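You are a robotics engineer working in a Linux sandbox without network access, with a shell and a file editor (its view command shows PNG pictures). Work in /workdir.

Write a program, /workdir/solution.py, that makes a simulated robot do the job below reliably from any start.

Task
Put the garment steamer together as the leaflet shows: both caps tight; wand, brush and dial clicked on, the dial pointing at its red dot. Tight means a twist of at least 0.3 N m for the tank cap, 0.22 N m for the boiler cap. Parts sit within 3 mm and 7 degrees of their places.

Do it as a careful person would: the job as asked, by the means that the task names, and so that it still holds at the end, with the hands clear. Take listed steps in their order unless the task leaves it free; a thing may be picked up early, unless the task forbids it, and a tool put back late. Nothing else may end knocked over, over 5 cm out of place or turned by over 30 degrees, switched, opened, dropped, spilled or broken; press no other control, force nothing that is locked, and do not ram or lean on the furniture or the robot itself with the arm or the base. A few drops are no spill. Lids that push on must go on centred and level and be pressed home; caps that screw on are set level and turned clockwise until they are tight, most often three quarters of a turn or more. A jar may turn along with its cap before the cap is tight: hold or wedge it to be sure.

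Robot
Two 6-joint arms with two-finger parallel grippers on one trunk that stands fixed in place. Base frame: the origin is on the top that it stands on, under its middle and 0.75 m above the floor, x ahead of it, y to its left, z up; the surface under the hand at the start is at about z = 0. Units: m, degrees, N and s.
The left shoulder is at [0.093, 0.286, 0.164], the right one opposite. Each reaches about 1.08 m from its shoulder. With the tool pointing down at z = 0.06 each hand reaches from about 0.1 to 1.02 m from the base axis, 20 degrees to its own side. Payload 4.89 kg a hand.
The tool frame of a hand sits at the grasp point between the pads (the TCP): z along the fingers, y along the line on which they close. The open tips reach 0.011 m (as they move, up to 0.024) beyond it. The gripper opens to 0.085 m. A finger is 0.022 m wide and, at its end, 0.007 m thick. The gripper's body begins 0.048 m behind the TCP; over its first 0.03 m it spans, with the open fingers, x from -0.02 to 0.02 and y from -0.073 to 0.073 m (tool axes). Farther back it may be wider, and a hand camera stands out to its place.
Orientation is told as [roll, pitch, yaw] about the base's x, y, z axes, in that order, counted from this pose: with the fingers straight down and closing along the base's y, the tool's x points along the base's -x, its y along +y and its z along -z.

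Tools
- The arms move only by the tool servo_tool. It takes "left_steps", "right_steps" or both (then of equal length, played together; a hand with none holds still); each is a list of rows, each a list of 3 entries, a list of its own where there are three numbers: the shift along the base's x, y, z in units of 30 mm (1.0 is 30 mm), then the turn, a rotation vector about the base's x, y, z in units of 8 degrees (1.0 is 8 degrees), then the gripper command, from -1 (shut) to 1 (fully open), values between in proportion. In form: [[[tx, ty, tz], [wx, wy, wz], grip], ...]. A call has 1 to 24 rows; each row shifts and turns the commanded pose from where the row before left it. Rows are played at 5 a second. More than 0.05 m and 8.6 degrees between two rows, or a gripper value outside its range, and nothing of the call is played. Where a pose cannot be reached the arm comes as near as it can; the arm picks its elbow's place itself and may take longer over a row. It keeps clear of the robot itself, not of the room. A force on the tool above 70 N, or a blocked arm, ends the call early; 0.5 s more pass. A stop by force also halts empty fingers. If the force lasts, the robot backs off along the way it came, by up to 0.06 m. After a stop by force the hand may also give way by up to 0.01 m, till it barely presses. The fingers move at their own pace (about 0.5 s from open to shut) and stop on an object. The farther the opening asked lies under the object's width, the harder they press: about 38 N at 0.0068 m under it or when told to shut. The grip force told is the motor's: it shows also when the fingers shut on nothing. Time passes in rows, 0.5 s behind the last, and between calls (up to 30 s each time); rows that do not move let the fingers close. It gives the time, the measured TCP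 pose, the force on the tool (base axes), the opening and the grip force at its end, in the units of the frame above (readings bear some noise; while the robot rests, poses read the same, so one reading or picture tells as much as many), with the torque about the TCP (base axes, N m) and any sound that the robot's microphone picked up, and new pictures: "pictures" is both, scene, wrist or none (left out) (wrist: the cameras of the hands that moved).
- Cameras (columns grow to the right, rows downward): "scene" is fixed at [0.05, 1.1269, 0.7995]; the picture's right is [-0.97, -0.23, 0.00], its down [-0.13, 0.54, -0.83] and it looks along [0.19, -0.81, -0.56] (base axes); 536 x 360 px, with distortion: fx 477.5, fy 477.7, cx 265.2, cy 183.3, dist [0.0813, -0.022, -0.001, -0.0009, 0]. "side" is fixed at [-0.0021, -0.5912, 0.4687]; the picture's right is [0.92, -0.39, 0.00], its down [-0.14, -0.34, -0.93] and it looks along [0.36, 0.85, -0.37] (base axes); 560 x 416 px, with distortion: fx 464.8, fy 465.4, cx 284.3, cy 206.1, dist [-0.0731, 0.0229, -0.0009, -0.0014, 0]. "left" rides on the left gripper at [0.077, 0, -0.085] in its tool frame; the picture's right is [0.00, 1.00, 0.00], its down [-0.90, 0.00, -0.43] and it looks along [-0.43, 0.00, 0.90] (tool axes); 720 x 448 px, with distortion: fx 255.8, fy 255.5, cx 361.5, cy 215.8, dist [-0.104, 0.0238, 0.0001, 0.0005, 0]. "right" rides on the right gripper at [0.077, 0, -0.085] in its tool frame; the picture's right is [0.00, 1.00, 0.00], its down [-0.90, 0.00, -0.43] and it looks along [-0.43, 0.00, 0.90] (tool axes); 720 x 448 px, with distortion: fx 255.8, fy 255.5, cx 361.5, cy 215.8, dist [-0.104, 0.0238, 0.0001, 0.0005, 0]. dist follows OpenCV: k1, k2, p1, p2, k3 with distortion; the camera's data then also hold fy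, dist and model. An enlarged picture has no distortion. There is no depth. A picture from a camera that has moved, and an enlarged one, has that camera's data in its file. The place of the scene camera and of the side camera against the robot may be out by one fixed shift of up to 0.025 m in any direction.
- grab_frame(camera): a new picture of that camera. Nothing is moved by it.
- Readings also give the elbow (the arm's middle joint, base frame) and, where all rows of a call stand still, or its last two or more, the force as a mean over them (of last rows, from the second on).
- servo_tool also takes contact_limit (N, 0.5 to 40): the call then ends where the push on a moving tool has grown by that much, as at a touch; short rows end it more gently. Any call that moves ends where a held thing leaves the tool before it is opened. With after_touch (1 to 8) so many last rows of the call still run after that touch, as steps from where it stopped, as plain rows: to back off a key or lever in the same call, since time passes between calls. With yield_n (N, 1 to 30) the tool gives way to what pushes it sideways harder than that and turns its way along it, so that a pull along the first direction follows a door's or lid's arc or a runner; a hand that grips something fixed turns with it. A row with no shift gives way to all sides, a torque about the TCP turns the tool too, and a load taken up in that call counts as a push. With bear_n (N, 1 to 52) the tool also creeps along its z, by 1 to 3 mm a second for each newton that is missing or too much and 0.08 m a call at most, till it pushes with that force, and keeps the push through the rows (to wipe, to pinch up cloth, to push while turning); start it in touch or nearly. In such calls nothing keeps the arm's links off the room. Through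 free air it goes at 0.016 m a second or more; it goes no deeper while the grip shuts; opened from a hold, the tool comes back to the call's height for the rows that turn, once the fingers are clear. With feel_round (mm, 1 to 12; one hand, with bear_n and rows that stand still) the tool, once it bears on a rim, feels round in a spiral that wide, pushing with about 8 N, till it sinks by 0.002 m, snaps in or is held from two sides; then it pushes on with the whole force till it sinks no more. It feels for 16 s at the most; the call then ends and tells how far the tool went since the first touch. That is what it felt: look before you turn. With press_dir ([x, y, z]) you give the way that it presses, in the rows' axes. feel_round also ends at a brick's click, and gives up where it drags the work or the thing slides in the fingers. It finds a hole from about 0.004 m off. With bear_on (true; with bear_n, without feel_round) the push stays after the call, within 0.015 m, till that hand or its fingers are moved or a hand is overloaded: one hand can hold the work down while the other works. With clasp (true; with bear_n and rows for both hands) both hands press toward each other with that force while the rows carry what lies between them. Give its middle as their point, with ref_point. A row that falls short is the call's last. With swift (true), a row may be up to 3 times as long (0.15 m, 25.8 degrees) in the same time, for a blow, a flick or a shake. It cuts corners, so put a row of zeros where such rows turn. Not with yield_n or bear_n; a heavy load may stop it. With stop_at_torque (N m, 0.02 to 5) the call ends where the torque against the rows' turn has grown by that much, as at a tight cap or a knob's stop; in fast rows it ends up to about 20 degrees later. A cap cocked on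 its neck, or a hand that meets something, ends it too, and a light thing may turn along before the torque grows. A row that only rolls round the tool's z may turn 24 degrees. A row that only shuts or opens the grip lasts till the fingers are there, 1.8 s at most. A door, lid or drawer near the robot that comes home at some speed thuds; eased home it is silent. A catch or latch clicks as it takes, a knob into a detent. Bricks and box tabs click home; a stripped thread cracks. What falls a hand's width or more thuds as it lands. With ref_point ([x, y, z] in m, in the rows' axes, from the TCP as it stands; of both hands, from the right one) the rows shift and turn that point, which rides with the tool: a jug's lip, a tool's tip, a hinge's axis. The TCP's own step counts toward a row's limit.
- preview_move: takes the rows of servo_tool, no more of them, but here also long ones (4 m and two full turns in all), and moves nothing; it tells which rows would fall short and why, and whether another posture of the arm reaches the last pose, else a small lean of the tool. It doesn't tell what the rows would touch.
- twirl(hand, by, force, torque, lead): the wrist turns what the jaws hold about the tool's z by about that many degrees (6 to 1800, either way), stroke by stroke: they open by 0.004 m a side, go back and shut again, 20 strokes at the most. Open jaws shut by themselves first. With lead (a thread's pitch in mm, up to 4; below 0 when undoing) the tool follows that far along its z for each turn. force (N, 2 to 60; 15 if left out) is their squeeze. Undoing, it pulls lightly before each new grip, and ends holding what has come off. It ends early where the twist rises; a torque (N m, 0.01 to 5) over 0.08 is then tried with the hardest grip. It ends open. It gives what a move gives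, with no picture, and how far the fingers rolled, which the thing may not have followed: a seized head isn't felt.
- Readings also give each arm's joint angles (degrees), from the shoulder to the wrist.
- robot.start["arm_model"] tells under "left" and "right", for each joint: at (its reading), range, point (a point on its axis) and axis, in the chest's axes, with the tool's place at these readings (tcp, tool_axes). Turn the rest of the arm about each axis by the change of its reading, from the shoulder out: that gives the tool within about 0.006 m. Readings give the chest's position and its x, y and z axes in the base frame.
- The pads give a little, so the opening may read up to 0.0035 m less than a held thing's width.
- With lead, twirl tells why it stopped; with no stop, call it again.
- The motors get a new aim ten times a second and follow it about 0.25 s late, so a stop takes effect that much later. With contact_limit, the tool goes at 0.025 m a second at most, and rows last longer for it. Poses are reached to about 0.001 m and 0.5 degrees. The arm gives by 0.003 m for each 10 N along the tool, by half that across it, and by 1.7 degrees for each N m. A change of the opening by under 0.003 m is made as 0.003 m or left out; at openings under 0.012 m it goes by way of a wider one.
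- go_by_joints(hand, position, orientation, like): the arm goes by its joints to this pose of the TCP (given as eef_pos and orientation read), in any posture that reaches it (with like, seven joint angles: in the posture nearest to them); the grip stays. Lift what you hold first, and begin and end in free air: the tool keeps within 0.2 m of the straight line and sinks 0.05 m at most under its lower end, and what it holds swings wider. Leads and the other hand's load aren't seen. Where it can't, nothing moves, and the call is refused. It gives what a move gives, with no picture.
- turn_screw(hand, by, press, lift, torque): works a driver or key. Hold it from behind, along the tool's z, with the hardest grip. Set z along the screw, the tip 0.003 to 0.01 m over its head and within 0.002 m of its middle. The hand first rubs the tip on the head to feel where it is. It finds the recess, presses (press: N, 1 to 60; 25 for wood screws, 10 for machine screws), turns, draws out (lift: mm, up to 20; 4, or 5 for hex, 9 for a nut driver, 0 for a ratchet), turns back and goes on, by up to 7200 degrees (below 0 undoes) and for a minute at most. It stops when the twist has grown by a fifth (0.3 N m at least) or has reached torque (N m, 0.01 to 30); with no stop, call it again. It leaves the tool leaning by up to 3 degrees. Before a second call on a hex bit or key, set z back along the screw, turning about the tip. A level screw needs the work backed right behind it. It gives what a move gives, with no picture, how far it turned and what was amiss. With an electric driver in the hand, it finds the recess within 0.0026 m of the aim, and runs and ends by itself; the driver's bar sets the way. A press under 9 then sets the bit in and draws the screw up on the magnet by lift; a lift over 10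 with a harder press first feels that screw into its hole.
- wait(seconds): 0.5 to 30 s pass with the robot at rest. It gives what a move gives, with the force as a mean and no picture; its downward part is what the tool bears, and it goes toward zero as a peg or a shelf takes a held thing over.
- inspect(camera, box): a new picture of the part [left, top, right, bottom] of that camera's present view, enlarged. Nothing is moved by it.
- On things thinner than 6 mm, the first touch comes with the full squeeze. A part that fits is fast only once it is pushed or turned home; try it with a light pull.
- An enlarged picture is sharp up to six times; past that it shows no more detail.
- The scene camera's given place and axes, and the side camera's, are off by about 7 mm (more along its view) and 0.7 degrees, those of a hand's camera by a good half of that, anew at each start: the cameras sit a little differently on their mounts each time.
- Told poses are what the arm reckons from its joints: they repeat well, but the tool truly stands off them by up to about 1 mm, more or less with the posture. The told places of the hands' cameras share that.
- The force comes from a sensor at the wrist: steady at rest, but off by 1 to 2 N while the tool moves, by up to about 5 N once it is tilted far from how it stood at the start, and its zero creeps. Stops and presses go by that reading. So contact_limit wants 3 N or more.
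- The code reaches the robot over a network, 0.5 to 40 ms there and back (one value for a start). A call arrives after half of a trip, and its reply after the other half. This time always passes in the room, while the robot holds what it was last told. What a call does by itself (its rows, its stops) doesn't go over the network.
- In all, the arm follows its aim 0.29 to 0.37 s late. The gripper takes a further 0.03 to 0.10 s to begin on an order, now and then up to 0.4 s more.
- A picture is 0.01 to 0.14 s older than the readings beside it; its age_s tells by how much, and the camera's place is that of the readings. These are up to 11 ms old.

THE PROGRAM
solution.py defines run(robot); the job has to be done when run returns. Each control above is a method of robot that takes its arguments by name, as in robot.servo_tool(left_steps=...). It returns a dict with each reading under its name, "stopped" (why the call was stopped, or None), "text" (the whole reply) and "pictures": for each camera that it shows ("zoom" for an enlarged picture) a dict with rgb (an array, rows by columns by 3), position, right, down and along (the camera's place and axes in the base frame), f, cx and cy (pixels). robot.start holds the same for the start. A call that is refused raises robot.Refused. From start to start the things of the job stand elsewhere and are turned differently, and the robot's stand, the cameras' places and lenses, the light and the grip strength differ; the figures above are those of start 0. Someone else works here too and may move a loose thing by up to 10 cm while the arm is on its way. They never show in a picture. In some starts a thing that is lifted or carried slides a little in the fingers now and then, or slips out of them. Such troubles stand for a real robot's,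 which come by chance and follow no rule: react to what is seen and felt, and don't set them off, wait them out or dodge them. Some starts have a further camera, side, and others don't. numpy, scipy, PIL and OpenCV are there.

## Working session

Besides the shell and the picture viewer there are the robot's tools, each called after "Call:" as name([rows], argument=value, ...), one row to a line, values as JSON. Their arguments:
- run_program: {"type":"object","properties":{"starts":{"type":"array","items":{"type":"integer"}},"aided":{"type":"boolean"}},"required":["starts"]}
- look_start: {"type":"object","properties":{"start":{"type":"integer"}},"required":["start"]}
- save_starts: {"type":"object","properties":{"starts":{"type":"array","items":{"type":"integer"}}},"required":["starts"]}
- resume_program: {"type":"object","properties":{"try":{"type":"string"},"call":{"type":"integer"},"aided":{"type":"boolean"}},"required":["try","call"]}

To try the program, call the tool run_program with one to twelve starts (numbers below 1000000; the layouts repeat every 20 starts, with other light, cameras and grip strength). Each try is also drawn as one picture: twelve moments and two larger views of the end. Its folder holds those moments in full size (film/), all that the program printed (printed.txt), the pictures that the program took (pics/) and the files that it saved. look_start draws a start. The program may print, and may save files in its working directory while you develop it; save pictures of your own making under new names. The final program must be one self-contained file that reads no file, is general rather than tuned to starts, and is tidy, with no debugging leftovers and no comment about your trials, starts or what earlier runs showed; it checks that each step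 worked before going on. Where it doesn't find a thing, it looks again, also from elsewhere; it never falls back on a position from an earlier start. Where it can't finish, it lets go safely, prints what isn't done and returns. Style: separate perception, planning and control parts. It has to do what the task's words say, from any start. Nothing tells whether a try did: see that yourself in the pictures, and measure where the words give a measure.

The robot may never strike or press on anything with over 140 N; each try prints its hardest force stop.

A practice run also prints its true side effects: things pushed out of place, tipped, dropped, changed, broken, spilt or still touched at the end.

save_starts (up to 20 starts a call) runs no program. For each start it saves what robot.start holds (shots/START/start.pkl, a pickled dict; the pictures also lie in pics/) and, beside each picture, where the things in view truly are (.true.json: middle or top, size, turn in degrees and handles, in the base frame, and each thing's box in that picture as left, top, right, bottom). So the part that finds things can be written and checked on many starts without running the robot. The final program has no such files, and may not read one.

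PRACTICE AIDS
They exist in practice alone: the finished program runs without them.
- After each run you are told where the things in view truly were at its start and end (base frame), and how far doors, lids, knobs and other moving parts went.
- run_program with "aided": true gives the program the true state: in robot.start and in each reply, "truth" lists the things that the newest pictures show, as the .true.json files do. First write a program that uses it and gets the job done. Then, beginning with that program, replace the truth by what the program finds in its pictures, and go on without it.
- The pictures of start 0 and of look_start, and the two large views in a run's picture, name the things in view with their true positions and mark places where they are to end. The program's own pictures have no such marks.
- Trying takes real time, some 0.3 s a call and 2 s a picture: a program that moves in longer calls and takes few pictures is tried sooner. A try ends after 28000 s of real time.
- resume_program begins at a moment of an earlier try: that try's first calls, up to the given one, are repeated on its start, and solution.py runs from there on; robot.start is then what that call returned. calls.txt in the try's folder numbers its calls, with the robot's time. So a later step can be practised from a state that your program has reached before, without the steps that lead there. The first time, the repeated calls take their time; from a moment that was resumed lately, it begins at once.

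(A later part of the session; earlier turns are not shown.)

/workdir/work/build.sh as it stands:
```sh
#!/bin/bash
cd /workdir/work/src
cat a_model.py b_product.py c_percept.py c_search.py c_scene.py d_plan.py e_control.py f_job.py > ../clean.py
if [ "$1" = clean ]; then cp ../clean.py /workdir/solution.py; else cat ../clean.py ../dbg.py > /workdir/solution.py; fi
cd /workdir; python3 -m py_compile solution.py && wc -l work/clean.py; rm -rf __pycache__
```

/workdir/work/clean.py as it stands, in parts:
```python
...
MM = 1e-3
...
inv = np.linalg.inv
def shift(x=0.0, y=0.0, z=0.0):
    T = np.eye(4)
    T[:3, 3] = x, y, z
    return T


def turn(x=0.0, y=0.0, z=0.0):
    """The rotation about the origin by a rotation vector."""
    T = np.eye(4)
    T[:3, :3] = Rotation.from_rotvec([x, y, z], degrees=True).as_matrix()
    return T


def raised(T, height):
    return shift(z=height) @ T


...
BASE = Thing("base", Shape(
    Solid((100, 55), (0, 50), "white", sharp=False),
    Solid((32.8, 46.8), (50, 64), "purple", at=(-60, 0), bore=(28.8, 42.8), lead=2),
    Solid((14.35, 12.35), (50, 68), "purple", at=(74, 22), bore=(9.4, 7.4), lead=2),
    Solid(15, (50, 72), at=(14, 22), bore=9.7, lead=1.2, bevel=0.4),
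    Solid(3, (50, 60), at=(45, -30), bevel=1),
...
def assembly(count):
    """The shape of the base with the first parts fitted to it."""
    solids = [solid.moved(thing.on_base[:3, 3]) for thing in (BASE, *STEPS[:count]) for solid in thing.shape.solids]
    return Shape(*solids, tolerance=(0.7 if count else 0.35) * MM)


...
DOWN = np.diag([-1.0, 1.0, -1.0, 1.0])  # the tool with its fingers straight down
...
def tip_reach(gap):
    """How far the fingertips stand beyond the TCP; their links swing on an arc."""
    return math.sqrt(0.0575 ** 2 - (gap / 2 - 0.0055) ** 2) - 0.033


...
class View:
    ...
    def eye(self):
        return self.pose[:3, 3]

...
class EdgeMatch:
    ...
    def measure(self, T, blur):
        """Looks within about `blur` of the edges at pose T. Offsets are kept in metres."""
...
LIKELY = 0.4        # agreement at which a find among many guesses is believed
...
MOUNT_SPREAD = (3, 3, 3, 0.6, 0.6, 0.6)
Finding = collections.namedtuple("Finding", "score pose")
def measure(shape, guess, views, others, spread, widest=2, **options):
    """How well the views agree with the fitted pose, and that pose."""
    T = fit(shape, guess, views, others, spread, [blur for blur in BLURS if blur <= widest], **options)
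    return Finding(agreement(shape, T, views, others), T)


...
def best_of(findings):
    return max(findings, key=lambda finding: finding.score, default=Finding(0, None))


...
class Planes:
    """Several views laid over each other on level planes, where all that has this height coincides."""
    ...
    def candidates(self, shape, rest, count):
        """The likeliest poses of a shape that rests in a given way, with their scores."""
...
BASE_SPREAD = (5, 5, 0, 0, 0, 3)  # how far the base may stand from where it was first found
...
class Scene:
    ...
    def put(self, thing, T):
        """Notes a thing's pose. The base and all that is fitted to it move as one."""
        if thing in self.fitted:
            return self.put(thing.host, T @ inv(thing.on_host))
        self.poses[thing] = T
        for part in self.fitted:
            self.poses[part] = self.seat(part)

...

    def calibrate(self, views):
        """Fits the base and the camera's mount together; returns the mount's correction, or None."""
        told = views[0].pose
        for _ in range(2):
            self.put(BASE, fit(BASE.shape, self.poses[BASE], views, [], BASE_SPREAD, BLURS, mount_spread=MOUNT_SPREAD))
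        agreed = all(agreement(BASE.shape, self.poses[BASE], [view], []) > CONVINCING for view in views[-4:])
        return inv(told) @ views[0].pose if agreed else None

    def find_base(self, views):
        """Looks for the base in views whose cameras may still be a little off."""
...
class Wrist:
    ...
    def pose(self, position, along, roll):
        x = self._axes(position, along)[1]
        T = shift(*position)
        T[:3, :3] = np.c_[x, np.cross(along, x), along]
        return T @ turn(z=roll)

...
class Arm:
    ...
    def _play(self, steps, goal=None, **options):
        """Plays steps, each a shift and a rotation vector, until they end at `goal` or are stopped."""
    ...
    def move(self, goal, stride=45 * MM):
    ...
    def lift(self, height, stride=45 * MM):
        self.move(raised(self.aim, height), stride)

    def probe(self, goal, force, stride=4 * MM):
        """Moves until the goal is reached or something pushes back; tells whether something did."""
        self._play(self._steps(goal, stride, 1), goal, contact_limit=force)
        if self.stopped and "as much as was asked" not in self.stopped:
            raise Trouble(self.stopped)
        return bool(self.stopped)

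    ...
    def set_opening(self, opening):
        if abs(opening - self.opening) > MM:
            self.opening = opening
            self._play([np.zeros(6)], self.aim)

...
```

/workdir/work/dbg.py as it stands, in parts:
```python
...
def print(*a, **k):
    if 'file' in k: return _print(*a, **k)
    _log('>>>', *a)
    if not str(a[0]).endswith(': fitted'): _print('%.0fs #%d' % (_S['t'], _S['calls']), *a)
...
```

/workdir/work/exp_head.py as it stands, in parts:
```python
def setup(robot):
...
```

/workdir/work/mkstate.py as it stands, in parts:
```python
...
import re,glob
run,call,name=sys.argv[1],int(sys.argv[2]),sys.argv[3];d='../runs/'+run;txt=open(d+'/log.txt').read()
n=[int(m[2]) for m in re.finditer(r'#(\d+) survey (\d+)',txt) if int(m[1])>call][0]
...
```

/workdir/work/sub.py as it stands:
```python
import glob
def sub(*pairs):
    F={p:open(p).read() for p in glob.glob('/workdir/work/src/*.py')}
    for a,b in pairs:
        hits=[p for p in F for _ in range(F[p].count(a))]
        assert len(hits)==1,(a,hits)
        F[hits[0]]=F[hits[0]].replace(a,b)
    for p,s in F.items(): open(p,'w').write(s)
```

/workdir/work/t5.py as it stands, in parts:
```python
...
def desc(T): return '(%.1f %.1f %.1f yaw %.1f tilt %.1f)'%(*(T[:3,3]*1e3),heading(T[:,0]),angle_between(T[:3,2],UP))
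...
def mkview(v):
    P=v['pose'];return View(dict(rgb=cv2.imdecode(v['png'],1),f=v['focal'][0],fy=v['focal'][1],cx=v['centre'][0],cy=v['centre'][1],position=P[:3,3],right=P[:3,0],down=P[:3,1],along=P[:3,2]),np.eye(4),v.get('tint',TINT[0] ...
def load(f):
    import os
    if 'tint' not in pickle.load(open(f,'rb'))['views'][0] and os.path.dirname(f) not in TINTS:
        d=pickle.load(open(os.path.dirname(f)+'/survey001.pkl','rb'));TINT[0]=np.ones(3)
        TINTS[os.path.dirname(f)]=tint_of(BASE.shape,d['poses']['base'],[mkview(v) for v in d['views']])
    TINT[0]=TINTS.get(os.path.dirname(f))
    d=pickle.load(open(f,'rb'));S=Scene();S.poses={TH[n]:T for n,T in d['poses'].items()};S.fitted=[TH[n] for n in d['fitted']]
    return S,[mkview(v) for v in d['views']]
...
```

```bash
cd /workdir/work; grep -n -E "find_base|calibrate|>>>" ../runs/051_start143/log.txt | head; cat > t42.py <<'E'
from t5 import *
import re,glob
for run in sys.argv[1:]:
    d='../runs/'+run;txt=open(d+'/log.txt').read()
    raw=pickle.load(open(d+'/survey001.pkl','rb'))
    l=[l for l in txt.split('\n') if 'calibrate' in l][-1];a=eval(l[l.index('(['):]);M=shift(*np.array(a[0])*MM)@turn(*a[1])
    V=[]
    for v in raw['views']:
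        v=dict(v,tint=np.ones(3));w=mkview(v);w.pose=w.pose@inv(M);V.append(w)
    out=[]
    for sc,g in Planes(V,3).candidates(assembly(0),np.eye(4),8):
        f=measure(assembly(0),g,[copy.copy(v) for v in V],[],BASE_SPREAD,4,mount_spread=MOUNT_SPREAD)
        ok=np.linalg.norm((f.pose-raw['poses']['base'])[:2,3])<.01
        out.append('%.3f:%.2f%s'%(sc,f.score,'*' if ok else ''))
    print(run,' '.join(out),flush=True)
E
time python3 t42.py $(cd ../runs; ls -d 051_* 044_* 039_start123)
```

```text
9:  21.1 #18 find_base True (94.3 62.8 0.0 yaw -156.6 tilt 0.0)
15:  36.2 #27 calibrate (94.1 60.9 0.0 yaw -156.7 tilt 0.0) None
16:  36.2 #27 >>> base: the base did not stay in its place
26:  55.1 #42 find_base True (203.7 110.5 0.0 yaw 23.4 tilt 0.0)
32:  69.8 #51 calibrate (204.3 108.5 0.0 yaw 23.4 tilt 0.0) ([-2.1, -0.7, 3.5], [0.47, 0.36, -0.35])
67: 113.4 #74 >>> limescale trap: fitted
96: 145.2 #101 >>> seal ring: fitted
124: 248.6 #127 >>> boiler cap: fitted
153: 279.3 #151 >>> dial: fitted
183: 313.4 #178 >>> water tank: fitted
039_start123 0.201:0.65* 0.048:0.13 0.042:0.59 0.041:0.19 0.040:0.19 0.035:0.15 0.033:0.19 0.030:0.11
044_start131 0.265:0.59* 0.127:0.27 0.058:0.12 0.045:0.20 0.039:0.10 0.036:0.20 0.035:0.13 0.035:0.15
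044_start132 0.264:0.71* 0.118:0.40 0.054:0.16 0.043:0.21 0.041:0.15 0.033:0.10 0.032:0.12 0.032:0.20
044_start133 0.151:0.52* 0.071:0.24 0.037:0.11 0.032:0.11 0.031:0.10 0.026:0.10 0.026:0.10 0.025:0.12
044_start134 0.220:0.67* 0.088:0.39 0.046:0.14 0.037:0.13 0.036:0.17 0.035:0.09 0.032:0.12 0.031:0.17
044_start135 0.275:0.60* 0.093:0.25 0.061:0.15 0.051:0.12 0.044:0.12 0.038:0.15 0.035:0.09 0.033:0.08
044_start136 0.255:0.63* 0.134:0.39 0.057:0.14 0.054:0.15 0.040:0.14 0.038:0.19 0.038:0.12 0.037:0.15
044_start137 0.278:0.72* 0.101:0.34 0.067:0.13 0.053:0.13 0.048:0.16 0.042:0.20 0.037:0.12 0.036:0.19
044_start138 0.279:0.55* 0.098:0.28 0.048:0.11 0.047:0.14 0.046:0.18 0.045:0.18 0.044:0.10 0.039:0.16
044_start139 0.274:0.59* 0.121:0.29 0.050:0.11 0.047:0.11 0.042:0.11 0.038:0.09 0.036:0.13 0.032:0.06
044_start140 0.237:0.71* 0.107:0.40 0.080:0.18 0.055:0.11 0.052:0.15 0.044:0.17 0.040:0.12 0.035:0.12
044_start141 0.197:0.67* 0.076:0.38 0.047:0.11 0.038:0.13 0.035:0.16 0.031:0.16 0.030:0.15 0.026:0.12
044_start142 0.258:0.71* 0.106:0.39 0.054:0.15 0.043:0.16 0.042:0.20 0.037:0.13 0.036:0.18 0.035:0.15
051_start143 0.198:0.76* 0.046:0.12 0.043:0.76 0.039:0.19 0.037:0.19 0.032:0.20 0.030:0.12 0.029:0.13
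051_start144 0.235:0.64* 0.128:0.42 0.048:0.13 0.047:0.10 0.044:0.10 0.037:0.15 0.036:0.17 0.036:0.12
051_start145 0.274:0.69* 0.083:0.30 0.049:0.14 0.037:0.17 0.034:0.16 0.033:0.18 0.033:0.10 0.033:0.19
051_start146 0.282:0.67* 0.148:0.43 0.061:0.15 0.045:0.19 0.042:0.20 0.040:0.14 0.038:0.13 0.036:0.16
051_start147 0.286:0.74* 0.095:0.32 0.052:0.14 0.044:0.10 0.039:0.18 0.036:0.13 0.036:0.10 0.035:0.19
051_start148 0.179:0.65* 0.056:0.38 0.048:0.14 0.035:0.18 0.033:0.11 0.031:0.14 0.030:0.16 0.029:0.17
051_start149 0.185:0.69* 0.064:0.40 0.036:0.18 0.034:0.13 0.032:0.19 0.031:0.18 0.027:0.15 0.026:0.14
051_start150 0.246:0.61* 0.112:0.34 0.056:0.14 0.046:0.19 0.042:0.12 0.041:0.10 0.039:0.11 0.037:0.14
051_start151 0.255:0.65* 0.107:0.27 0.052:0.10 0.047:0.20 0.038:0.20 0.037:0.15 0.036:0.15 0.035:0.14
051_start152 0.283:0.62* 0.123:0.32 0.059:0.16 0.044:0.12 0.042:0.19 0.034:0.09 0.034:0.12 0.031:0.19
051_start153 0.238:0.71* 0.121:0.34 0.044:0.13 0.039:0.15 0.035:0.11 0.035:0.12 0.034:0.12 0.034:0.26
051_start154 0.265:0.63* 0.100:0.38 0.051:0.15 0.042:0.14 0.040:0.18 0.038:0.18 0.037:0.17 0.035:0.13
real	1m42.471s
user	1m45.666s
sys	0m1.196s
```

```bash
cd /workdir/work; python3 - <<'E'
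from sub import sub
sub(('''        best = best_of(measure(whole, guess, [copy.copy(view) for view in views], [], BASE_SPREAD, 4,
                               mount_spread=MOUNT_SPREAD)
                       for _, guess in Planes(views, 3).candidates(whole, np.eye(4), 3))
        if best.score > LIKELY:
            self.put(BASE, best.pose)
        return best.score > LIKELY
''','''        findings = []
        for match, guess in Planes(views, 3).candidates(whole, np.eye(4), 3):
            copies = [copy.copy(view) for view in views]
            score, T = measure(whole, guess, copies, [], BASE_SPREAD, 4, mount_spread=MOUNT_SPREAD)
            if score > LIKELY:
                findings.append(Finding(match * score, T))
        if findings:
            self.put(BASE, best_of(findings).pose)
        return bool(findings)
'''))
E
./build.sh; grep -n -E "survey|find_base|>>> " ../runs/036_start110/log.txt | cut -c1-160 | head -30; ls ../runs/036_start110/survey*; grep -l "find_base" ../runs/0[3-5]*/log.txt | xargs grep -c find_base | grep -v ":1$"
```

```text
1790 work/clean.py
9:  21.4 #18 find_base True (312.7 96.1 0.0 yaw -99.6 tilt 0.0)
16:  37.0 #27 survey 1 missing: []
36:  69.5 #37 >>> INJECT limescale trap 3.8
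52:  86.6 #51 >>> limescale trap: fitted
67: 103.2 #65 >>> INJECT seal ring 2.9
83: 124.6 #79 >>> seal ring: fitted
94: 138.4 #89 >>> INJECT boiler cap 3.8
114: 245.0 #107 >>> boiler cap: fitted
126: 260.8 #117 >>> INJECT dial
150: 280.7 #134 >>> dial: it is not home
172: 314.5 #160 find_base True (153.9 90.0 0.0 yaw -121.3 tilt 0.0)
173: 314.5 #160 survey 42 missing: ['dial']
198: 366.4 #182 >>> dial: it is not home
220: 388.7 #199 >>> dial: fitted
235: 408.4 #212 >>> INJECT water tank 4.8
251: 430.4 #226 >>> water tank: fitted
262: 443.1 #236 >>> INJECT filter 4.1
278: 461.4 #250 >>> filter: fitted
289: 474.1 #260 >>> INJECT tank cap 2.9
317: 602.4 #287 >>> tank cap: fitted
332: 621.0 #300 >>> INJECT wand 3.4
348: 639.2 #314 >>> wand: fitted
360: 652.0 #324 >>> INJECT brush 3.2
377: 675.3 #339 >>> brush: fitted
379: 677.6 #340 >>> The steamer is put together.
../runs/036_start110/survey001.pkl
../runs/036_start110/survey042.pkl
../runs/036_start110/log.txt:2
../runs/039_start123/log.txt:2
../runs/051_start143/log.txt:2
```

```bash
cd /workdir/work; python3 - <<'E'
from t5 import *
for f in ('036_start110/survey042.pkl','051_start143/survey001.pkl'):
    S,V=load('../runs/'+f);T=S.poses[BASE];print(S.find_base(V),desc(T),desc(S.poses[BASE]))
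E
ls ../runs | grep -E "start(18|38|78|118|138)$"; ls ../runs/044_start138 | grep -i ring; grep -n "ring" ../runs/044_start138/log.txt | cut -c1-170 | head -30; python3 -c "
import json
d=json.load(open('/workdir/shots/18/pics/000_right.true.json'))
for t in (d if isinstance(d,list) else d.get('things',d)):
    s=json.dumps(t)
    if 'ring' in s or 'tray' in s or 'boiler' in s: print(s[:400])
"
```

```text
True (153.9 90.0 0.0 yaw -121.3 tilt 0.0) (153.9 90.0 0.0 yaw -121.4 tilt 0.0)
True (204.3 108.5 0.0 yaw 23.4 tilt 0.0) (203.7 108.5 0.0 yaw 23.4 tilt 0.0)
014_start38
018_start38
019_start38
020_start38
027_start38
028_start38
034_start118
035_start118
044_start138
o010_seal_ring.jpg
o011_seal_ring.jpg
o012_seal_ring.jpg
o013_seal_ring.jpg
o014_seal_ring.jpg
o015_seal_ring.jpg
o016_seal_ring.jpg
o017_seal_ring.jpg
o018_seal_ring.jpg
o019_seal_ring.jpg
o020_seal_ring.jpg
o021_seal_ring.jpg
18:  37.1 #27   found seal ring (279.4 -51.2 3.8 yaw 0.0 tilt 0.0) 0.67
53:  84.5 #53 confirm seal ring True (279.1 -51.0 4.3 yaw 0.0 tilt 0.0) [0.82] o10  
57:  89.6 #57 confirm seal ring True (279.3 -51.0 5.4 yaw 0.0 tilt 0.0) [0.73, 0.68] o11  
68:  99.5 #67 >>> seal ring: it is stuck fast where it lies
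72: 105.5 #71 confirm seal ring True (279.3 -51.2 4.5 yaw 0.0 tilt 0.0) [0.81] o12  
75: 109.1 #74 confirm seal ring True (279.3 -51.2 4.7 yaw 0.1 tilt 0.0) [0.79, 0.7] o13  
86: 119.6 #84 >>> seal ring: it is stuck fast where it lies
90: 125.6 #88 confirm seal ring True (279.0 -52.2 4.7 yaw 0.1 tilt 0.0) [0.79] o14  
93: 129.2 #91 confirm seal ring True (279.0 -52.1 5.1 yaw 0.1 tilt 0.0) [0.77, 0.66] o15  
104: 139.7 #101 >>> seal ring: it is stuck fast where it lies
108: 144.2 #105 confirm seal ring True (278.9 -52.2 4.8 yaw 0.1 tilt 0.0) [0.8] o16  
111: 147.9 #108 confirm seal ring True (278.9 -52.2 4.5 yaw 0.1 tilt 0.0) [0.8, 0.71] o17  
122: 159.2 #118 >>> seal ring: it is stuck fast where it lies
126: 163.6 #122 confirm seal ring True (279.7 -53.3 5.1 yaw 0.1 tilt 0.0) [0.81] o18  
129: 167.7 #125 confirm seal ring True (279.7 -53.3 5.0 yaw 0.1 tilt 0.0) [0.81, 0.71] o19  
140: 177.5 #135 >>> seal ring: it is stuck fast where it lies
144: 183.6 #139 confirm seal ring True (280.1 -54.0 4.3 yaw 0.1 tilt 0.0) [0.81] o20  
147: 187.3 #142 confirm seal ring True (280.0 -53.9 4.4 yaw 0.1 tilt 0.0) [0.8, 0.65] o21  
158: 198.7 #152 >>> seal ring: it is stuck fast where it lies
160: 201.1 #153 >>> Stopped: gave up on the seal ring
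162: 202.1 #154 >>> Not done: seal ring, boiler cap, dial, water tank, filter, tank cap, wand, brush
{"name": "seal ring", "centre": [0.279, -0.051, 0.009], "size": [0.042, 0.042, 0.008], "yaw": -30.0, "tilt": 0, "foot_top_z": [0.005, 0.013]}
{"name": "boiler cap", "centre": [0.288, -0.12, 0.022], "size": [0.042, 0.042, 0.035], "yaw": 0.0, "tilt": 0, "foot_top_z": [0.004, 0.039]}
```

```bash
cd /workdir/work; python3 - <<'E'
from t5 import *
ims=[]
for n in (10,11,20,21):
    S,V=load('../runs/044_start138/c%03d.pkl'%n);ims.append(V[-1].rgb[:,:,::-1])
cv2.imwrite('/tmp/m.png',np.concatenate([np.concatenate(ims[:2],1),np.concatenate(ims[2:],1)]))
E
for r in 014_start38 018_start38 019_start38 020_start38 027_start38 028_start38 034_start118 035_start118; do echo == $r; head -c 900 ../runs/$r/printed.txt; done; sed -n 57,68p ../runs/044_start138/log.txt | cut -c1-220
```

```text
== 014_start38
== 018_start38
86s #61 seal ring: stopped in row 4 (right hand): the held thing left the tool; the commanded pose is now the measured one
117s #87 seal ring: stopped in row 1 (right hand): the held thing left the tool; the commanded pose is now the measured one
151s #115 seal ring: it is not seen in the fingers
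153s #117 Stopped: gave up on the seal ring
154s #118 Not done: seal ring, boiler cap, dial, water tank, filter, tank cap, wand, brush
== 019_start38
touch [214.7 -50.4  33.2] 0.0 ['right_ft_force: [0.6, -0.7, 0.1]', 'right_wrist_torque: [0.1, 0.08, 0.02]', 'right_gripper_force: 28.4']
touch [215.3 -99.9  28.2] 0.0 ['right_ft_force: [0.5, -0.3, 0.8]', 'right_wrist_torque: [0.04, 0.07, 0.03]', 'right_gripper_force: 28.3']
touch [214.9 -20.5  24.3] 0.0 ['right_ft_force: [0.4, 0.2, 0.6]', 'right_wrist_torque: [-0.04, 0.05, 0.03]', 'right_gripper_force: 29.0']
down [279.3 -51.1  32.8] 58.0 ['right_ft_force: [0.8, -0.2, -0.2]', 'right_wrist_torque: [0.0, 0.13, 0.02]', 'right_gripper_force: 0.2']
46 [279.3 -51.1  32.8] 46.1 ['right_ft_force: [0.8, -0.7, -0.3]', 'right_wrist_torque: [0.09, 0.11, 0.02]', 'right_gripper_force: 0.0']
40 [279.4 -51.1  32.7] 42.0 ['right_ft_force: [1.8, -0.2, -0.4]', 'right_wrist_torque: [0.09, 0.1, 0.17]', 'right_gripper_force: 6.7']
31 [279.1 -51.4  32.7] 42.0 ['right_ft_force: [0.2, -1.3, -0.1]', 'right_wrist_== 020_start38
down [279.1 -50.7  30. ] [-0.2, -0.1, 0.1] 58.8 0.0 F [0.4, -0.2, 0.6] T [0.02, 0.06, 0.02]  []
39 [279.1 -50.9  30. ] [-0.3, 0.0, -0.3] 42.0 10.6 F [-0.5, -1.0, 0.4] T [-0.03, 0.01, -0.19]  []
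bear [279.6 -50.5  25.8] [-0.7, -0.2, 0.0] 42.0 11.7 F [-0.1, -1.5, 14.1] T [-0.37, 0.09, -0.06]  []
bear [279.9 -50.5  25.9] [-0.9, -0.3, -0.6] 42.0 33.3 F [-0.3, -2.3, 19.7] T [-0.45, 0.08, -0.35]  []
twist [278.5 -50.7  25.9] [-0.9, 0.0, 4.4] 41.7 33.3 F [-6.4, -3.4, 21.4] T [-0.47, 0.14, -0.47]  []
twist [277.5 -51.2  26. ] [-1.0, 0.2, 10.1] 41.1 32.0 F [-8.4, -3.8, 18.9] T [-0.43, 0.1, 0.47]  []
twist [277.3 -51.4  26.1] [-1.0, 0.1, 14.4] 40.5 29.8 F [-9.4, -5.5, 20.6] T [-0.48, 0.16, -0.41]  []
twist [276.7 -51.5  26. ] [-1.1, 0.3, 18.9] 41.1 32.1 F [-12.3, -5.1, 22.1] T [-0.46, 0.02, -0.48]  []
twist [279.5 -50.7  26.3] [-0.8, -0.2, 10.9] 41.1 30.9 F [-1.5, -3.5, 18.6] T [-0.36, 0.22, 0.57]== 027_start38
touch [279.4 -50.3  30.5] [-0.3, -0.1, 90.1] 49.6 0.0 F [0.7, -0.4, 0.8] T [0.07, 0.09, 0.02] stopped in row 7 (right hand): the force on the tool changed by as muc []
shut [279.5 -50.1  31. ] [-0.2, -0.1, 90.1] 44.9 0.3 F [-0.1, -0.5, 2.7] T [0.04, 0.13, 0.01]  []
shut [279.2 -50.1  31.4] [-0.1, -0.1, 90.3] 42.0 7.6 F [-1.2, -1.1, 5.3] T [0.06, 0.1, 0.11]  []
shut [279.2 -50.2  31.5] [-0.1, -0.1, 90.0] 42.0 33.5 F [-0.5, -0.4, 4.2] T [0.07, 0.03, -0.5]  []
rock 5 [273.3 -49.1  34.3] [-5.5, -0.1, 89.8] 32.8 32.3 F [-21.9, -0.4, 31.7] T [0.03, -0.29, -0.69]  []
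rock 5 [272.8 -49.1  34.8] [-6.5, -0.3, 90.1] 24.0 1.1 F [-1.9, -0.2, 2.1] T [0.17, 0.16, 0.01] stopped in row 3 (right hand): the held thing left the tool; the comma []
rock 5 [271.4 -48.6  35.2] [-11.3, -0.1, 90.2] 24.5 2.7 F [-7.9, -5.4, 22.5] T [-0.13, 0.4, 0.04]  []
rock -15 [277.7 -48.3  31.9] [3.0, -0.4, 90.2] 27.5 7.8 F [-3== 028_start38
down [279.2 -61.8  30.3] [-0.3, -0.3, 0.0] 27.5 0.0 F [0.6, -1.0, 0.5] T [0.05, -0.07, 0.0] stopped in row 6 (right hand): the force on the tool changed by as muc []
shut 24 [279.2 -61.8  30.3] [-0.3, -0.3, 0.0] 23.6 0.1 F [-0.4, -0.7, 0.0] T [0.09, -0.05, 0.02]  []
shut 20 [279.2 -61.7  30.3] [-0.3, -0.3, 0.1] 22.4 9.8 F [0.6, 0.2, 0.0] T [0.03, 0.03, 0.09]  []
shut 16 [279.2 -61.6  30. ] [-0.4, -0.3, 0.4] 22.4 21.2 F [1.0, -0.5, -1.0] T [0.04, -0.15, 0.1]  []
shut 5 [279.6 -61.7  30.1] [-0.4, -0.5, 0.6] 21.9 35.1 F [1.4, -0.3, 0.0] T [0.07, -0.25, 0.3]  []
wait [279.6 -61.7  30. ] [-0.4, -0.5, 0.6] 21.9 34.9 F [1.1, -0.4, -0.1] T [0.07, -0.27, 0.3]  []
up [278.9 -62.   48.8] [0.0, 0.1, 0.1] 28.1 0.0 F [0.5, -0.7, 0.0] T [0.1, 0.08, 0.0]  []
down [278.8 -39.1  29.9] [0.2, 0.3, -0.3] 28.1 0.0 F [0.4, 0.0, 0.3] T [0.0, 0.06, 0.02]  []
shut 24 [278.7 -39.5  30.1] [0.2, 0.3, -0.3] 24.0 0.3 == 034_start118
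108s #67 seal ring: it is stuck fast where it lies
129s #84 seal ring: it is stuck fast where it lies
148s #101 seal ring: it is stuck fast where it lies
168s #118 seal ring: it is stuck fast where it lies
186s #135 seal ring: it is stuck fast where it lies
204s #152 seal ring: it is stuck fast where it lies
207s #153 Stopped: gave up on the seal ring
208s #154 Not done: seal ring, boiler cap, dial, water tank, filter, tank cap, wand, brush
== 035_start118
touch [278.7 -60.1  31.6] [11.0, 0.3, 0.3] 37.7 0.2 F [-0.9, 0.0, 1.4] T [0.03, 0.05, 0.02] stopped in row 9 (right hand): the force on the tool changed by as muc []
rock 0 [278.8 -59.   29.9] [10.3, -0.1, 0.0] 41.1 11.3 F [-7.8, -12.8, 47.2] T [-0.73, 0.29, -0.05]  []
rock -2 [279.6 -57.   29.8] [8.9, -0.2, -0.7] 41.6 11.2 F [-7.1, -8.4, 49.0] T [-0.37, 0.33, -0.4]  []
rock -2 [280.2 -55.1  29.3] [7.1, -0.3, -0.1] 42.4 17.3 F [-4.2, -8.7, 50.6] T [-0.45, 0.11, 0.09]  []
rock -2 [279.8 -58.3  26.7] [3.2, -0.3, 0.8] 42.1 11.9 F [-2.4, -18.1, 45.4] T [-1.42, 0.03, 0.46]  []
rock -2 [280.1 -56.6  26.3] [1.5, -0.3, 0.4] 42.1 12.7 F [-4.2, -15.7, 48.7] T [-1.1, 0.23, 0.23]  []
rock 8 [280.3 -59.4  27.8] [5.1, -0.2, 0.8] 37.7 0.0 F [-1.2, -0.8, 4.4] T [0.07, 0.07, 0.14] stopped in row 5 (right hand): the held thing left the tool; the comma []
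up [279.9 -60.2  46.5] [5.1, -0.3, 0.6] 36.9 0.1 F   89.6 #57 confirm seal ring True (279.3 -51.0 5.4 yaw 0.0 tilt 0.0) [0.73, 0.68] o11  
  91.3 #58     . servo 4 {'contact_limit': 6} [279.5, -50.9, 30.6] [-0.1, 0.0, 45.2] F [-0.4, 0.0, 0.5] Tz 0.01 gap 53.8 0.0 
  92.5 #59     . servo 1  [279.5, -50.9, 30.6] [-0.1, 0.0, 45.2] F [-0.2, 0.1, 0.7] Tz 0.0 gap 47.7 0.0 
  93.3 #60     . servo 1  [279.5, -50.9, 30.6] [-0.1, 0.0, 45.2] F [-0.4, 0.0, 0.9] Tz 0.01 gap 41.6 0.1 
  94.3 #61     . servo 1  [279.5, -51.0, 30.5] [-0.1, 0.1, 44.9] F [-0.2, -0.6, 1.0] Tz -0.19 gap 40.3 23.9 
  95.1 #62     . servo 1  [279.3, -51.3, 30.5] [0.0, 0.2, 44.9] F [-1.4, -1.5, 0.1] Tz -0.65 gap 40.3 39.8 
  95.9 #63     . servo 1  [279.2, -51.4, 30.5] [0.0, 0.3, 44.5] F [-1.6, -0.1, -0.5] Tz -0.29 gap 40.3 39.8 
  96.7 #64     . servo 1  [279.5, -51.0, 36.0] [0.4, -0.1, 45.5] F [1.0, 0.8, -3.1] Tz 0.41 gap 40.3 39.5 
  97.5 #65     . servo 1  [279.1, -51.1, 30.6] [0.0, 0.2, 44.9] F [0.7, 0.4, -2.1] Tz 0.27 gap 40.6 40.0 
  98.5 #66     . servo 1  [279.3, -51.1, 30.6] [0.0, 0.1, 45.1] F [-0.4, 0.0, -0.1] Tz 0.01 gap 53.8 0.1 
  99.5 #67     . servo 2  [279.3, -50.9, 52.3] [0.0, 0.0, 45.1] F [0.0, -0.3, 0.4] Tz -0.01 gap 53.8 0.1 
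  99.5 #67 >>> seal ring: it is stuck fast where it lies
```

View /tmp/m.png

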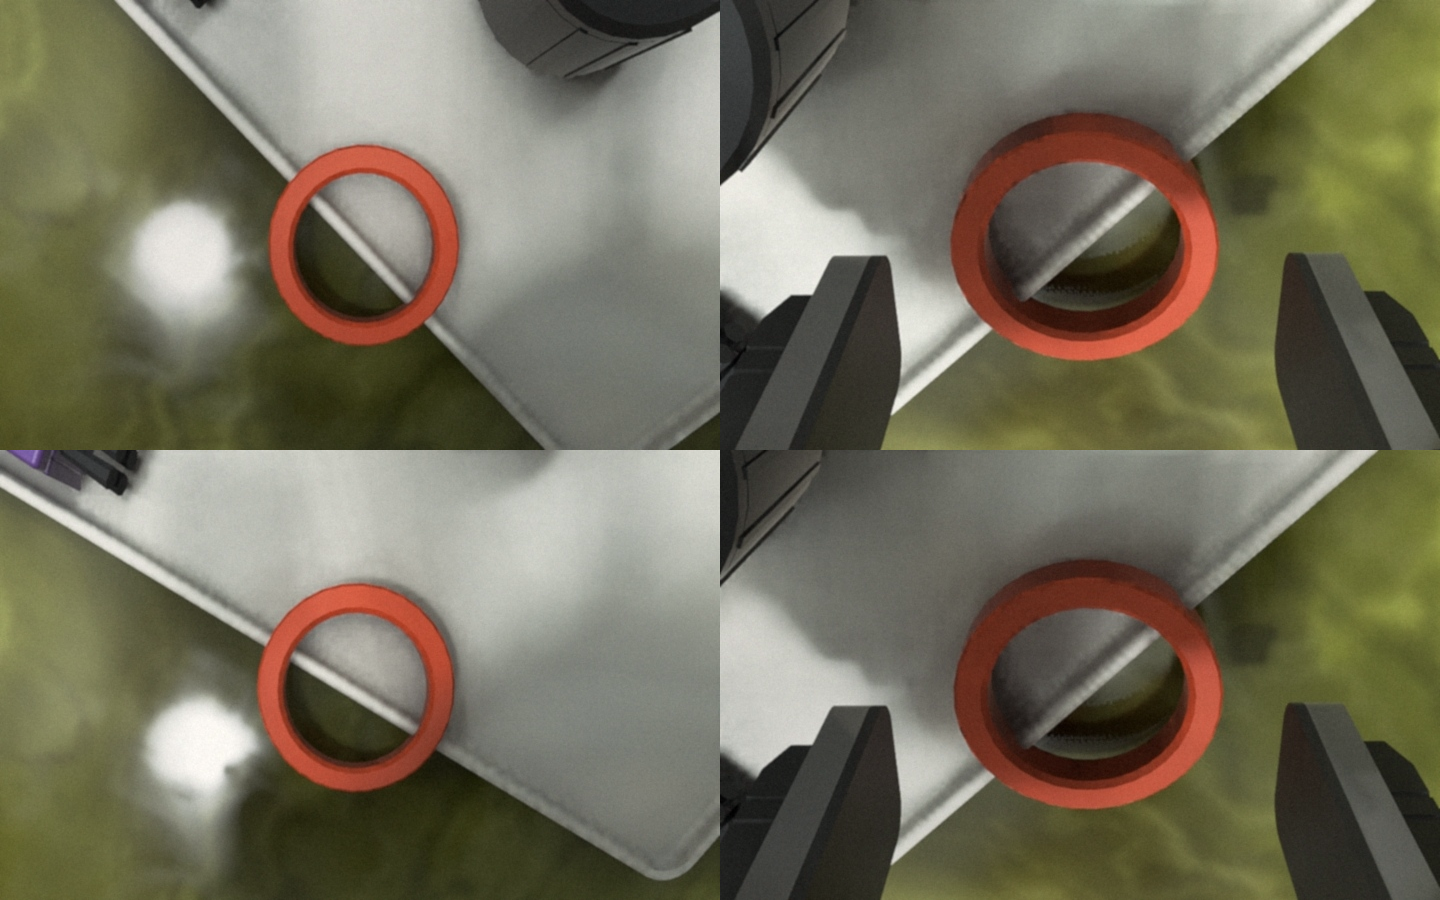

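```bash
cd /workdir/runs; for r in 019_start38 020_start38 027_start38 028_start38 035_start118; do echo == $r; cut -c1-170 $r/printed.txt | sed -e "s/'right_ft_force: /F/; s/'right_wrist_torque: /T/; s/'right_gripper_force: /G/; s/stopped in row/S/; s/(right hand): the//" | cut -c1-135 | head -40; done; ls ../work/*.py | tr '\n' ' '
```

```text
== 019_start38
touch [214.7 -50.4  33.2] 0.0 [F[0.6, -0.7, 0.1]', T[0.1, 0.08, 0.02]', G28.4']
touch [215.3 -99.9  28.2] 0.0 [F[0.5, -0.3, 0.8]', T[0.04, 0.07, 0.03]', G28.3']
touch [214.9 -20.5  24.3] 0.0 [F[0.4, 0.2, 0.6]', T[-0.04, 0.05, 0.03]', G29.0']
down [279.3 -51.1  32.8] 58.0 [F[0.8, -0.2, -0.2]', T[0.0, 0.13, 0.02]', G0.2']
46 [279.3 -51.1  32.8] 46.1 [F[0.8, -0.7, -0.3]', T[0.09, 0.11, 0.02]', G0.0']
40 [279.4 -51.1  32.7] 42.0 [F[1.8, -0.2, -0.4]', T[0.09, 0.1, 0.17]', G6.7']
31 [279.1 -51.4  32.7] 42.0 [F[0.2, -1.3, -0.1]', T[-0.1, 0.07, -0.48]', G31.8']
up4 [279.4 -50.9  36. ] 42.0 [F[-0.1, -1.4, -1.5]', T[0.06, 0.18, -0.26]', G31.8']
down [279.4 -51.2  31.2] 58.5 [F[0.8, -0.4, -0.1]', T[0.05, 0.11, 0.03]', G0.0']
46 [279.4 -51.3  31.2] 46.4 [F[0.5, -0.5, 0.1]', T[0.06, 0.08, 0.02]', G0.1']
40 [279.3 -51.2  31.5] 41.7 [F[0.3, -0.7, 0.0]', T[0.08, 0.1, 0.09]', G4.2']
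31 [279.2 -51.4  31.6] 40.8 [F[-1.4, -1.5, 0.1]', T[-0.08, -0.11, -0.39]', G30.4']
up4 [279.3 -51.3  34.6] 40.5 [F[0.5, 0.7, -3.5]', T[0.3, -0.05, 0.58]', G29.5']
down [279.1 -50.8  30.1] 58.0 [F[0.8, 0.2, 0.5]', T[-0.04, 0.12, 0.02]', G0.1']
46 [279.1 -50.8  30.6] 46.1 [F[0.3, -0.8, 2.3]', T[0.06, 0.04, 0.01]', G0.9']
40 [279.1 -50.9  31.5] 40.5 [F[-1.1, -1.4, 6.3]', T[0.11, -0.01, -0.01]', G2.1']
31 [279.2 -51.1  31.6] 40.8 [F[-2.3, 1.1, 6.3]', T[0.1, 0.04, -0.37]', G33.7']
up4 [279.6 -51.2  33. ] 40.8 [F[0.3, -1.1, -1.4]', T[-0.03, 0.06, -0.3]', G32.8']
== 020_start38
down [279.1 -50.7  30. ] [-0.2, -0.1, 0.1] 58.8 0.0 F [0.4, -0.2, 0.6] T [0.02, 0.06, 0.02]  []
39 [279.1 -50.9  30. ] [-0.3, 0.0, -0.3] 42.0 10.6 F [-0.5, -1.0, 0.4] T [-0.03, 0.01, -0.19]  []
bear [279.6 -50.5  25.8] [-0.7, -0.2, 0.0] 42.0 11.7 F [-0.1, -1.5, 14.1] T [-0.37, 0.09, -0.06]  []
bear [279.9 -50.5  25.9] [-0.9, -0.3, -0.6] 42.0 33.3 F [-0.3, -2.3, 19.7] T [-0.45, 0.08, -0.35]  []
twist [278.5 -50.7  25.9] [-0.9, 0.0, 4.4] 41.7 33.3 F [-6.4, -3.4, 21.4] T [-0.47, 0.14, -0.47]  []
twist [277.5 -51.2  26. ] [-1.0, 0.2, 10.1] 41.1 32.0 F [-8.4, -3.8, 18.9] T [-0.43, 0.1, 0.47]  []
twist [277.3 -51.4  26.1] [-1.0, 0.1, 14.4] 40.5 29.8 F [-9.4, -5.5, 20.6] T [-0.48, 0.16, -0.41]  []
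twist [276.7 -51.5  26. ] [-1.1, 0.3, 18.9] 41.1 32.1 F [-12.3, -5.1, 22.1] T [-0.46, 0.02, -0.48]  []
twist [279.5 -50.7  26.3] [-0.8, -0.2, 10.9] 41.1 30.9 F [-1.5, -3.5, 18.6] T [-0.36, 0.22, 0.57]  []
twist [281.4 -50.7  25.9] [-0.8, -0.4, 1.0] 42.0 33.6 F [3.2, -2.7, 18.1] T [-0.41, 0.07, 0.5]  []
up [281.2 -50.7  26. ] [-0.6, -0.4, 1.0] 42.0 33.6 F [3.3, -1.5, 11.3] T [-0.22, 0.1, 0.54]  []
up [279.9 -51.   26.3] [-0.4, -0.3, 1.1] 42.0 33.3 F [1.2, -0.7, 2.1] T [0.03, 0.05, 0.62]  []
up [278.9 -50.8  28.9] [-0.3, -0.2, -0.2] 42.0 32.1 F [0.7, -0.9, -0.4] T [0.34, 0.04, 0.39]  []
up [278.7 -51.4  31.9] [-0.3, -0.2, -0.2] 41.7 31.4 F [-0.2, -1.5, -0.4] T [-0.07, 0.06, -0.53]  []
== 027_start38
touch [279.4 -50.3  30.5] [-0.3, -0.1, 90.1] 49.6 0.0 F [0.7, -0.4, 0.8] T [0.07, 0.09, 0.02] S 7  force on the tool changed by as muc 
shut [279.5 -50.1  31. ] [-0.2, -0.1, 90.1] 44.9 0.3 F [-0.1, -0.5, 2.7] T [0.04, 0.13, 0.01]  []
shut [279.2 -50.1  31.4] [-0.1, -0.1, 90.3] 42.0 7.6 F [-1.2, -1.1, 5.3] T [0.06, 0.1, 0.11]  []
shut [279.2 -50.2  31.5] [-0.1, -0.1, 90.0] 42.0 33.5 F [-0.5, -0.4, 4.2] T [0.07, 0.03, -0.5]  []
rock 5 [273.3 -49.1  34.3] [-5.5, -0.1, 89.8] 32.8 32.3 F [-21.9, -0.4, 31.7] T [0.03, -0.29, -0.69]  []
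rock 5 [272.8 -49.1  34.8] [-6.5, -0.3, 90.1] 24.0 1.1 F [-1.9, -0.2, 2.1] T [0.17, 0.16, 0.01] S 3  held thing left the tool; the comm
rock 5 [271.4 -48.6  35.2] [-11.3, -0.1, 90.2] 24.5 2.7 F [-7.9, -5.4, 22.5] T [-0.13, 0.4, 0.04]  []
rock -15 [277.7 -48.3  31.9] [3.0, -0.4, 90.2] 27.5 7.8 F [-3.6, -3.6, 17.3] T [-0.11, 0.06, 0.04]  []
rock -5 [278.8 -47.7  31.9] [8.1, -0.3, 90.5] 26.4 2.4 F [-3.8, -0.7, 4.6] T [-0.03, 0.21, 0.04] S 3  held thing left the tool; the com
rock -5 [280.8 -47.6  28.9] [13.1, 0.0, 90.4] 28.7 9.6 F [-4.8, -1.0, 19.5] T [-0.11, 0.31, 0.0]  []
rock -5 [281.9 -48.   26.9] [18.4, -0.1, 90.5] 29.2 9.1 F [-4.8, -4.0, 21.5] T [-0.13, 0.52, 0.03]  []
rock 15 [276.8 -48.   31.7] [3.5, -0.1, 90.3] 26.4 2.9 F [-3.3, -4.5, 23.9] T [-0.15, 0.56, 0.02]  []
Traceback (most recent call last):
  File "solution.py", line 1645, in run
    for i in range(3): arm.lift(4*MM);say('up');pic()
                       ~~~~~~~~^^^^^^
  File "solution.py", line 1238, in lift
    self.move(raised(self.aim, height), stride)
    ~~~~~~~~~^^^^^^^^^^^^^^^^^^^^^^^^^^^^^^^^^^
  File "solution.py", line 1231, in move
    raise Trouble(self.stopped)
<run_path>.Trouble: S 1  held thing left the tool; the commanded pose is now the measured one
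== 028_start38
down [279.2 -61.8  30.3] [-0.3, -0.3, 0.0] 27.5 0.0 F [0.6, -1.0, 0.5] T [0.05, -0.07, 0.0] S 6  force on the tool changed by as muc []
shut 24 [279.2 -61.8  30.3] [-0.3, -0.3, 0.0] 23.6 0.1 F [-0.4, -0.7, 0.0] T [0.09, -0.05, 0.02]  []
shut 20 [279.2 -61.7  30.3] [-0.3, -0.3, 0.1] 22.4 9.8 F [0.6, 0.2, 0.0] T [0.03, 0.03, 0.09]  []
shut 16 [279.2 -61.6  30. ] [-0.4, -0.3, 0.4] 22.4 21.2 F [1.0, -0.5, -1.0] T [0.04, -0.15, 0.1]  []
shut 5 [279.6 -61.7  30.1] [-0.4, -0.5, 0.6] 21.9 35.1 F [1.4, -0.3, 0.0] T [0.07, -0.25, 0.3]  []
wait [279.6 -61.7  30. ] [-0.4, -0.5, 0.6] 21.9 34.9 F [1.1, -0.4, -0.1] T [0.07, -0.27, 0.3]  []
up [278.9 -62.   48.8] [0.0, 0.1, 0.1] 28.1 0.0 F [0.5, -0.7, 0.0] T [0.1, 0.08, 0.0]  []
down [278.8 -39.1  29.9] [0.2, 0.3, -0.3] 28.1 0.0 F [0.4, 0.0, 0.3] T [0.0, 0.06, 0.02]  []
shut 24 [278.7 -39.5  30.1] [0.2, 0.3, -0.3] 24.0 0.3 F [0.2, -1.0, 0.1] T [0.02, 0.02, 0.03]  []
shut 20 [278.7 -39.6  30.1] [0.2, 0.4, -0.2] 22.4 7.9 F [-0.3, -0.4, 0.0] T [-0.01, 0.02, 0.11]  []
shut 16 [278.5 -39.6  30.4] [0.3, 0.8, 0.1] 21.9 21.5 F [-0.6, -0.1, 1.1] T [-0.02, 0.16, 0.19]  []
shut 5 [278.9 -39.4  30.2] [0.4, 0.4, 0.0] 22.4 35.2 F [-1.7, 0.0, 1.4] T [-0.06, 0.12, 0.29]  []
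wait [278.9 -39.4  30.3] [0.4, 0.5, 0.0] 21.9 34.7 F [-1.8, -0.7, 2.7] T [-0.02, 0.21, 0.28]  []
up [278.8 -39.7  47.5] [0.4, 0.4, -0.4] 27.5 0.1 F [0.6, -0.3, -0.4] T [0.04, 0.11, 0.01]  []
== 035_start118
touch [278.7 -60.1  31.6] [11.0, 0.3, 0.3] 37.7 0.2 F [-0.9, 0.0, 1.4] T [0.03, 0.05, 0.02] S 9  force on the tool changed by as muc []
rock 0 [278.8 -59.   29.9] [10.3, -0.1, 0.0] 41.1 11.3 F [-7.8, -12.8, 47.2] T [-0.73, 0.29, -0.05]  []
rock -2 [279.6 -57.   29.8] [8.9, -0.2, -0.7] 41.6 11.2 F [-7.1, -8.4, 49.0] T [-0.37, 0.33, -0.4]  []
rock -2 [280.2 -55.1  29.3] [7.1, -0.3, -0.1] 42.4 17.3 F [-4.2, -8.7, 50.6] T [-0.45, 0.11, 0.09]  []
rock -2 [279.8 -58.3  26.7] [3.2, -0.3, 0.8] 42.1 11.9 F [-2.4, -18.1, 45.4] T [-1.42, 0.03, 0.46]  []
rock -2 [280.1 -56.6  26.3] [1.5, -0.3, 0.4] 42.1 12.7 F [-4.2, -15.7, 48.7] T [-1.1, 0.23, 0.23]  []
rock 8 [280.3 -59.4  27.8] [5.1, -0.2, 0.8] 37.7 0.0 F [-1.2, -0.8, 4.4] T [0.07, 0.07, 0.14] S 5  held thing left the tool; the comma 
up [279.9 -60.2  46.5] [5.1, -0.3, 0.6] 36.9 0.1 F [0.4, 0.1, -0.2] T [-0.02, 0.06, -0.01]  []
../work/cal0.py ../work/clean.py ../work/crowd.py ../work/dbg.py ../work/dims.py ../work/dims2.py ../work/drop.py ../work/e1.py ../work/e10.py ../work/e11.py ../work/e12.py ../work/e2.py ../work/e3.py ../work/e4.py ../work/e5.py ../work/e6.py ../work/e7.py ../work/e8.py ../work/e9.py ../work/exp_head.py ../work/geo.py ../work/hang.py ../work/inject.py ../work/lay.py ../work/lib0.py ../work/lib1.py ../work/margins.py ../work/mk151.py ../work/mkstate.py ../work/mock.py ../work/mont.py ../work/old_clean.py ../work/rect.py ../work/sub.py ../work/t1.py ../work/t10.py ../work/t11.py ../work/t12.py ../work/t13.py ../work/t14.py ../work/t15.py ../work/t16.py ../work/t17.py ../work/t18.py ../work/t19.py ../work/t2.py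 ../work/t20.py ../work/t21.py ../work/t22.py ../work/t23.py ../work/t24.py ../work/t25.py ../work/t26.py ../work/t27.py ../work/t28.py ../work/t29.py ../work/t3.py ../work/t30.py ../work/t31.py ../work/t32.py ../work/t33.py ../work/t34.py ../work/t35.py ../work/t36.py ../work/t37.py ../work/t38.py ../work/t39.py ../work/t4.py ../work/t40.py ../work/t41.py ../work/t42.py ../work/t5.py ../work/t6.py ../work/t7.py ../work/t8.py ../work/t9.py 
```

```bash
cd /workdir; ls runs/035_start118 runs/028_start38 | tr '\n' ' '; grep -l "rock" work/*.py; grep -l "rock" runs/035_start118/* 2>/dev/null; cat $(grep -l "rock" work/*.py | tail -1) | tail -30 | cut -c1-220; head -30 runs/035_start118/calls.txt | tail -22 | tr '\n' ';'
```

```text
runs/028_start38: calls.txt film film.png pics printed.txt solution.py  runs/035_start118: calls.txt film film.png pics printed.txt solution.py work/e10.py
work/e12.py
runs/035_start118/printed.txt
runs/035_start118/solution.py
def run(robot):
    arm,say,pic=setup(robot)
    cx,cy=.2785,-.0515
    arm.set_opening(38*MM)
    tipsmid=np.array([cx,cy-.0043,.0085])
    goal=shift(*tipsmid)@turn(x=11)@DOWN@shift(z=-tip_reach(.038))
    arm.move(raised(arm.aim,.03));arm.move(raised(goal,.045));arm.move(raised(goal,.012),10*MM);pic()
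    arm.probe(raised(goal,-.004),4,2*MM);say('touch');pic()
    def rock(a,n,bear):
        ref=arm.pose[:3,2]*tip_reach(.038)-np.array([0,.02,0])
        arm._play([np.r_[0,0,0,a/n,0,0]]*n,bear_n=bear,ref_point=ref.tolist());say('rock %d'%a);pic()
    for a in (0,-2,-2,-2,-2,8): rock(a,6,50)
    arm.lift(.02);say('up');pic()
    arm.move(shift(cx-.05,cy,.06)@DOWN);robot.inspect(camera='right',box=[220,80,500,300])
9 14.8 s servo_tool;10 14.8 s inspect;11 16.5 s servo_tool;12 16.5 s inspect;13 18.0 s servo_tool;14 18.0 s inspect;15 19.6 s servo_tool;16 19.7 s inspect;17 21.1 s servo_tool;18 21.1 s inspect;19 26.4 s servo_tool;20 27.9 s servo_tool;21 27.9 s inspect;22 30.9 s servo_tool;23 31.0 s inspect;24 34.0 s servo_tool;25 34.0 s inspect;26 36.9 s servo_tool;27 36.9 s inspect;28 61.9 s servo_tool;29 63.8 s servo_tool;30 63.8 s inspect;
```

```bash
cd /workdir/work; grep -n -A12 "^def setup" e12.py ../runs/035_start118/solution.py | cut -c1-330 | head -30
```

```text
../runs/035_start118/solution.py:1667:def setup(robot):
../runs/035_start118/solution.py-1668-    import pickle
../runs/035_start118/solution.py-1669-    class R:
../runs/035_start118/solution.py-1670-        start=dict(pickle.load(open('/workdir/shots/18/start.pkl','rb')),**{k:v for k,v in robot.start.items() if k not in('arm_model','pictures')});Refused=robot.Refused
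../runs/035_start118/solution.py-1671-        def __getattr__(s,n):
../runs/035_start118/solution.py-1672-            def f(**k):
../runs/035_start118/solution.py-1673-                r=getattr(robot,n)(**k);R.last=r;return r
../runs/035_start118/solution.py-1674-            return f
../runs/035_start118/solution.py-1675-    arm=Arm(R(),'right');arm.opening=arm.gap
../runs/035_start118/solution.py-1676-    def say(t):
../runs/035_start118/solution.py-1677-        r=R.last;print(t,(arm.pose[:3,3]*1e3).round(1),r['right_orientation'],round(arm.gap*1e3,1),r['right_gripper_force'],'F',r['right_ft_force'],'T',r['right_wrist_torque'],(r['stopped'] or '')[:70],[l for l in arm.text.split('\n') if l.startswith('heard')])
../runs/035_start118/solution.py-1678-    def pic(): robot.inspect(camera='right',box=[260,170,460,330])
../runs/035_start118/solution.py-1679-    return arm,say,pic
```

```bash
cd /workdir/work; sed -n 1667,1679p ../runs/035_start118/solution.py > e13_head.py; cat > e13.py <<'E'
def run(robot):
    arm,say,pic=setup(robot)
    cx,cy=.2793,-.051
    arm.set_opening(48*MM)
    goal=shift(cx,cy,.0045)@DOWN@shift(z=-tip_reach(.042))
    arm.move(raised(goal,.03));arm.move(raised(goal,.012),10*MM);pic()
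    arm.probe(raised(goal,-.001),4,2*MM);say('touch');pic()
    arm.set_opening(43*MM);say('43')
    arm.set_opening(0);say('shut');pic()
    def rock(a,n,bear):
        ref=arm.pose[:3,2]*tip_reach(.042)-np.array([0,.024,0])
        arm._play([np.r_[0,0,0,a/n,0,0]]*n,bear_n=bear,ref_point=ref.tolist());say('rock %.1f'%a);pic()
    for a in (0,1.5,1.5,1.5,1.5,1.5,1.5,1.5):
        rock(a,8,45)
        if arm.stopped: break
    arm.set_opening(53*MM)
    arm.lift(.02);say('up');pic()
    arm.move(shift(cx-.05,cy,.06)@DOWN);robot.inspect(camera='right',box=[220,80,500,300])
E
cat clean.py e13_head.py e13.py > ../solution.py
```

```text
(no output)
```

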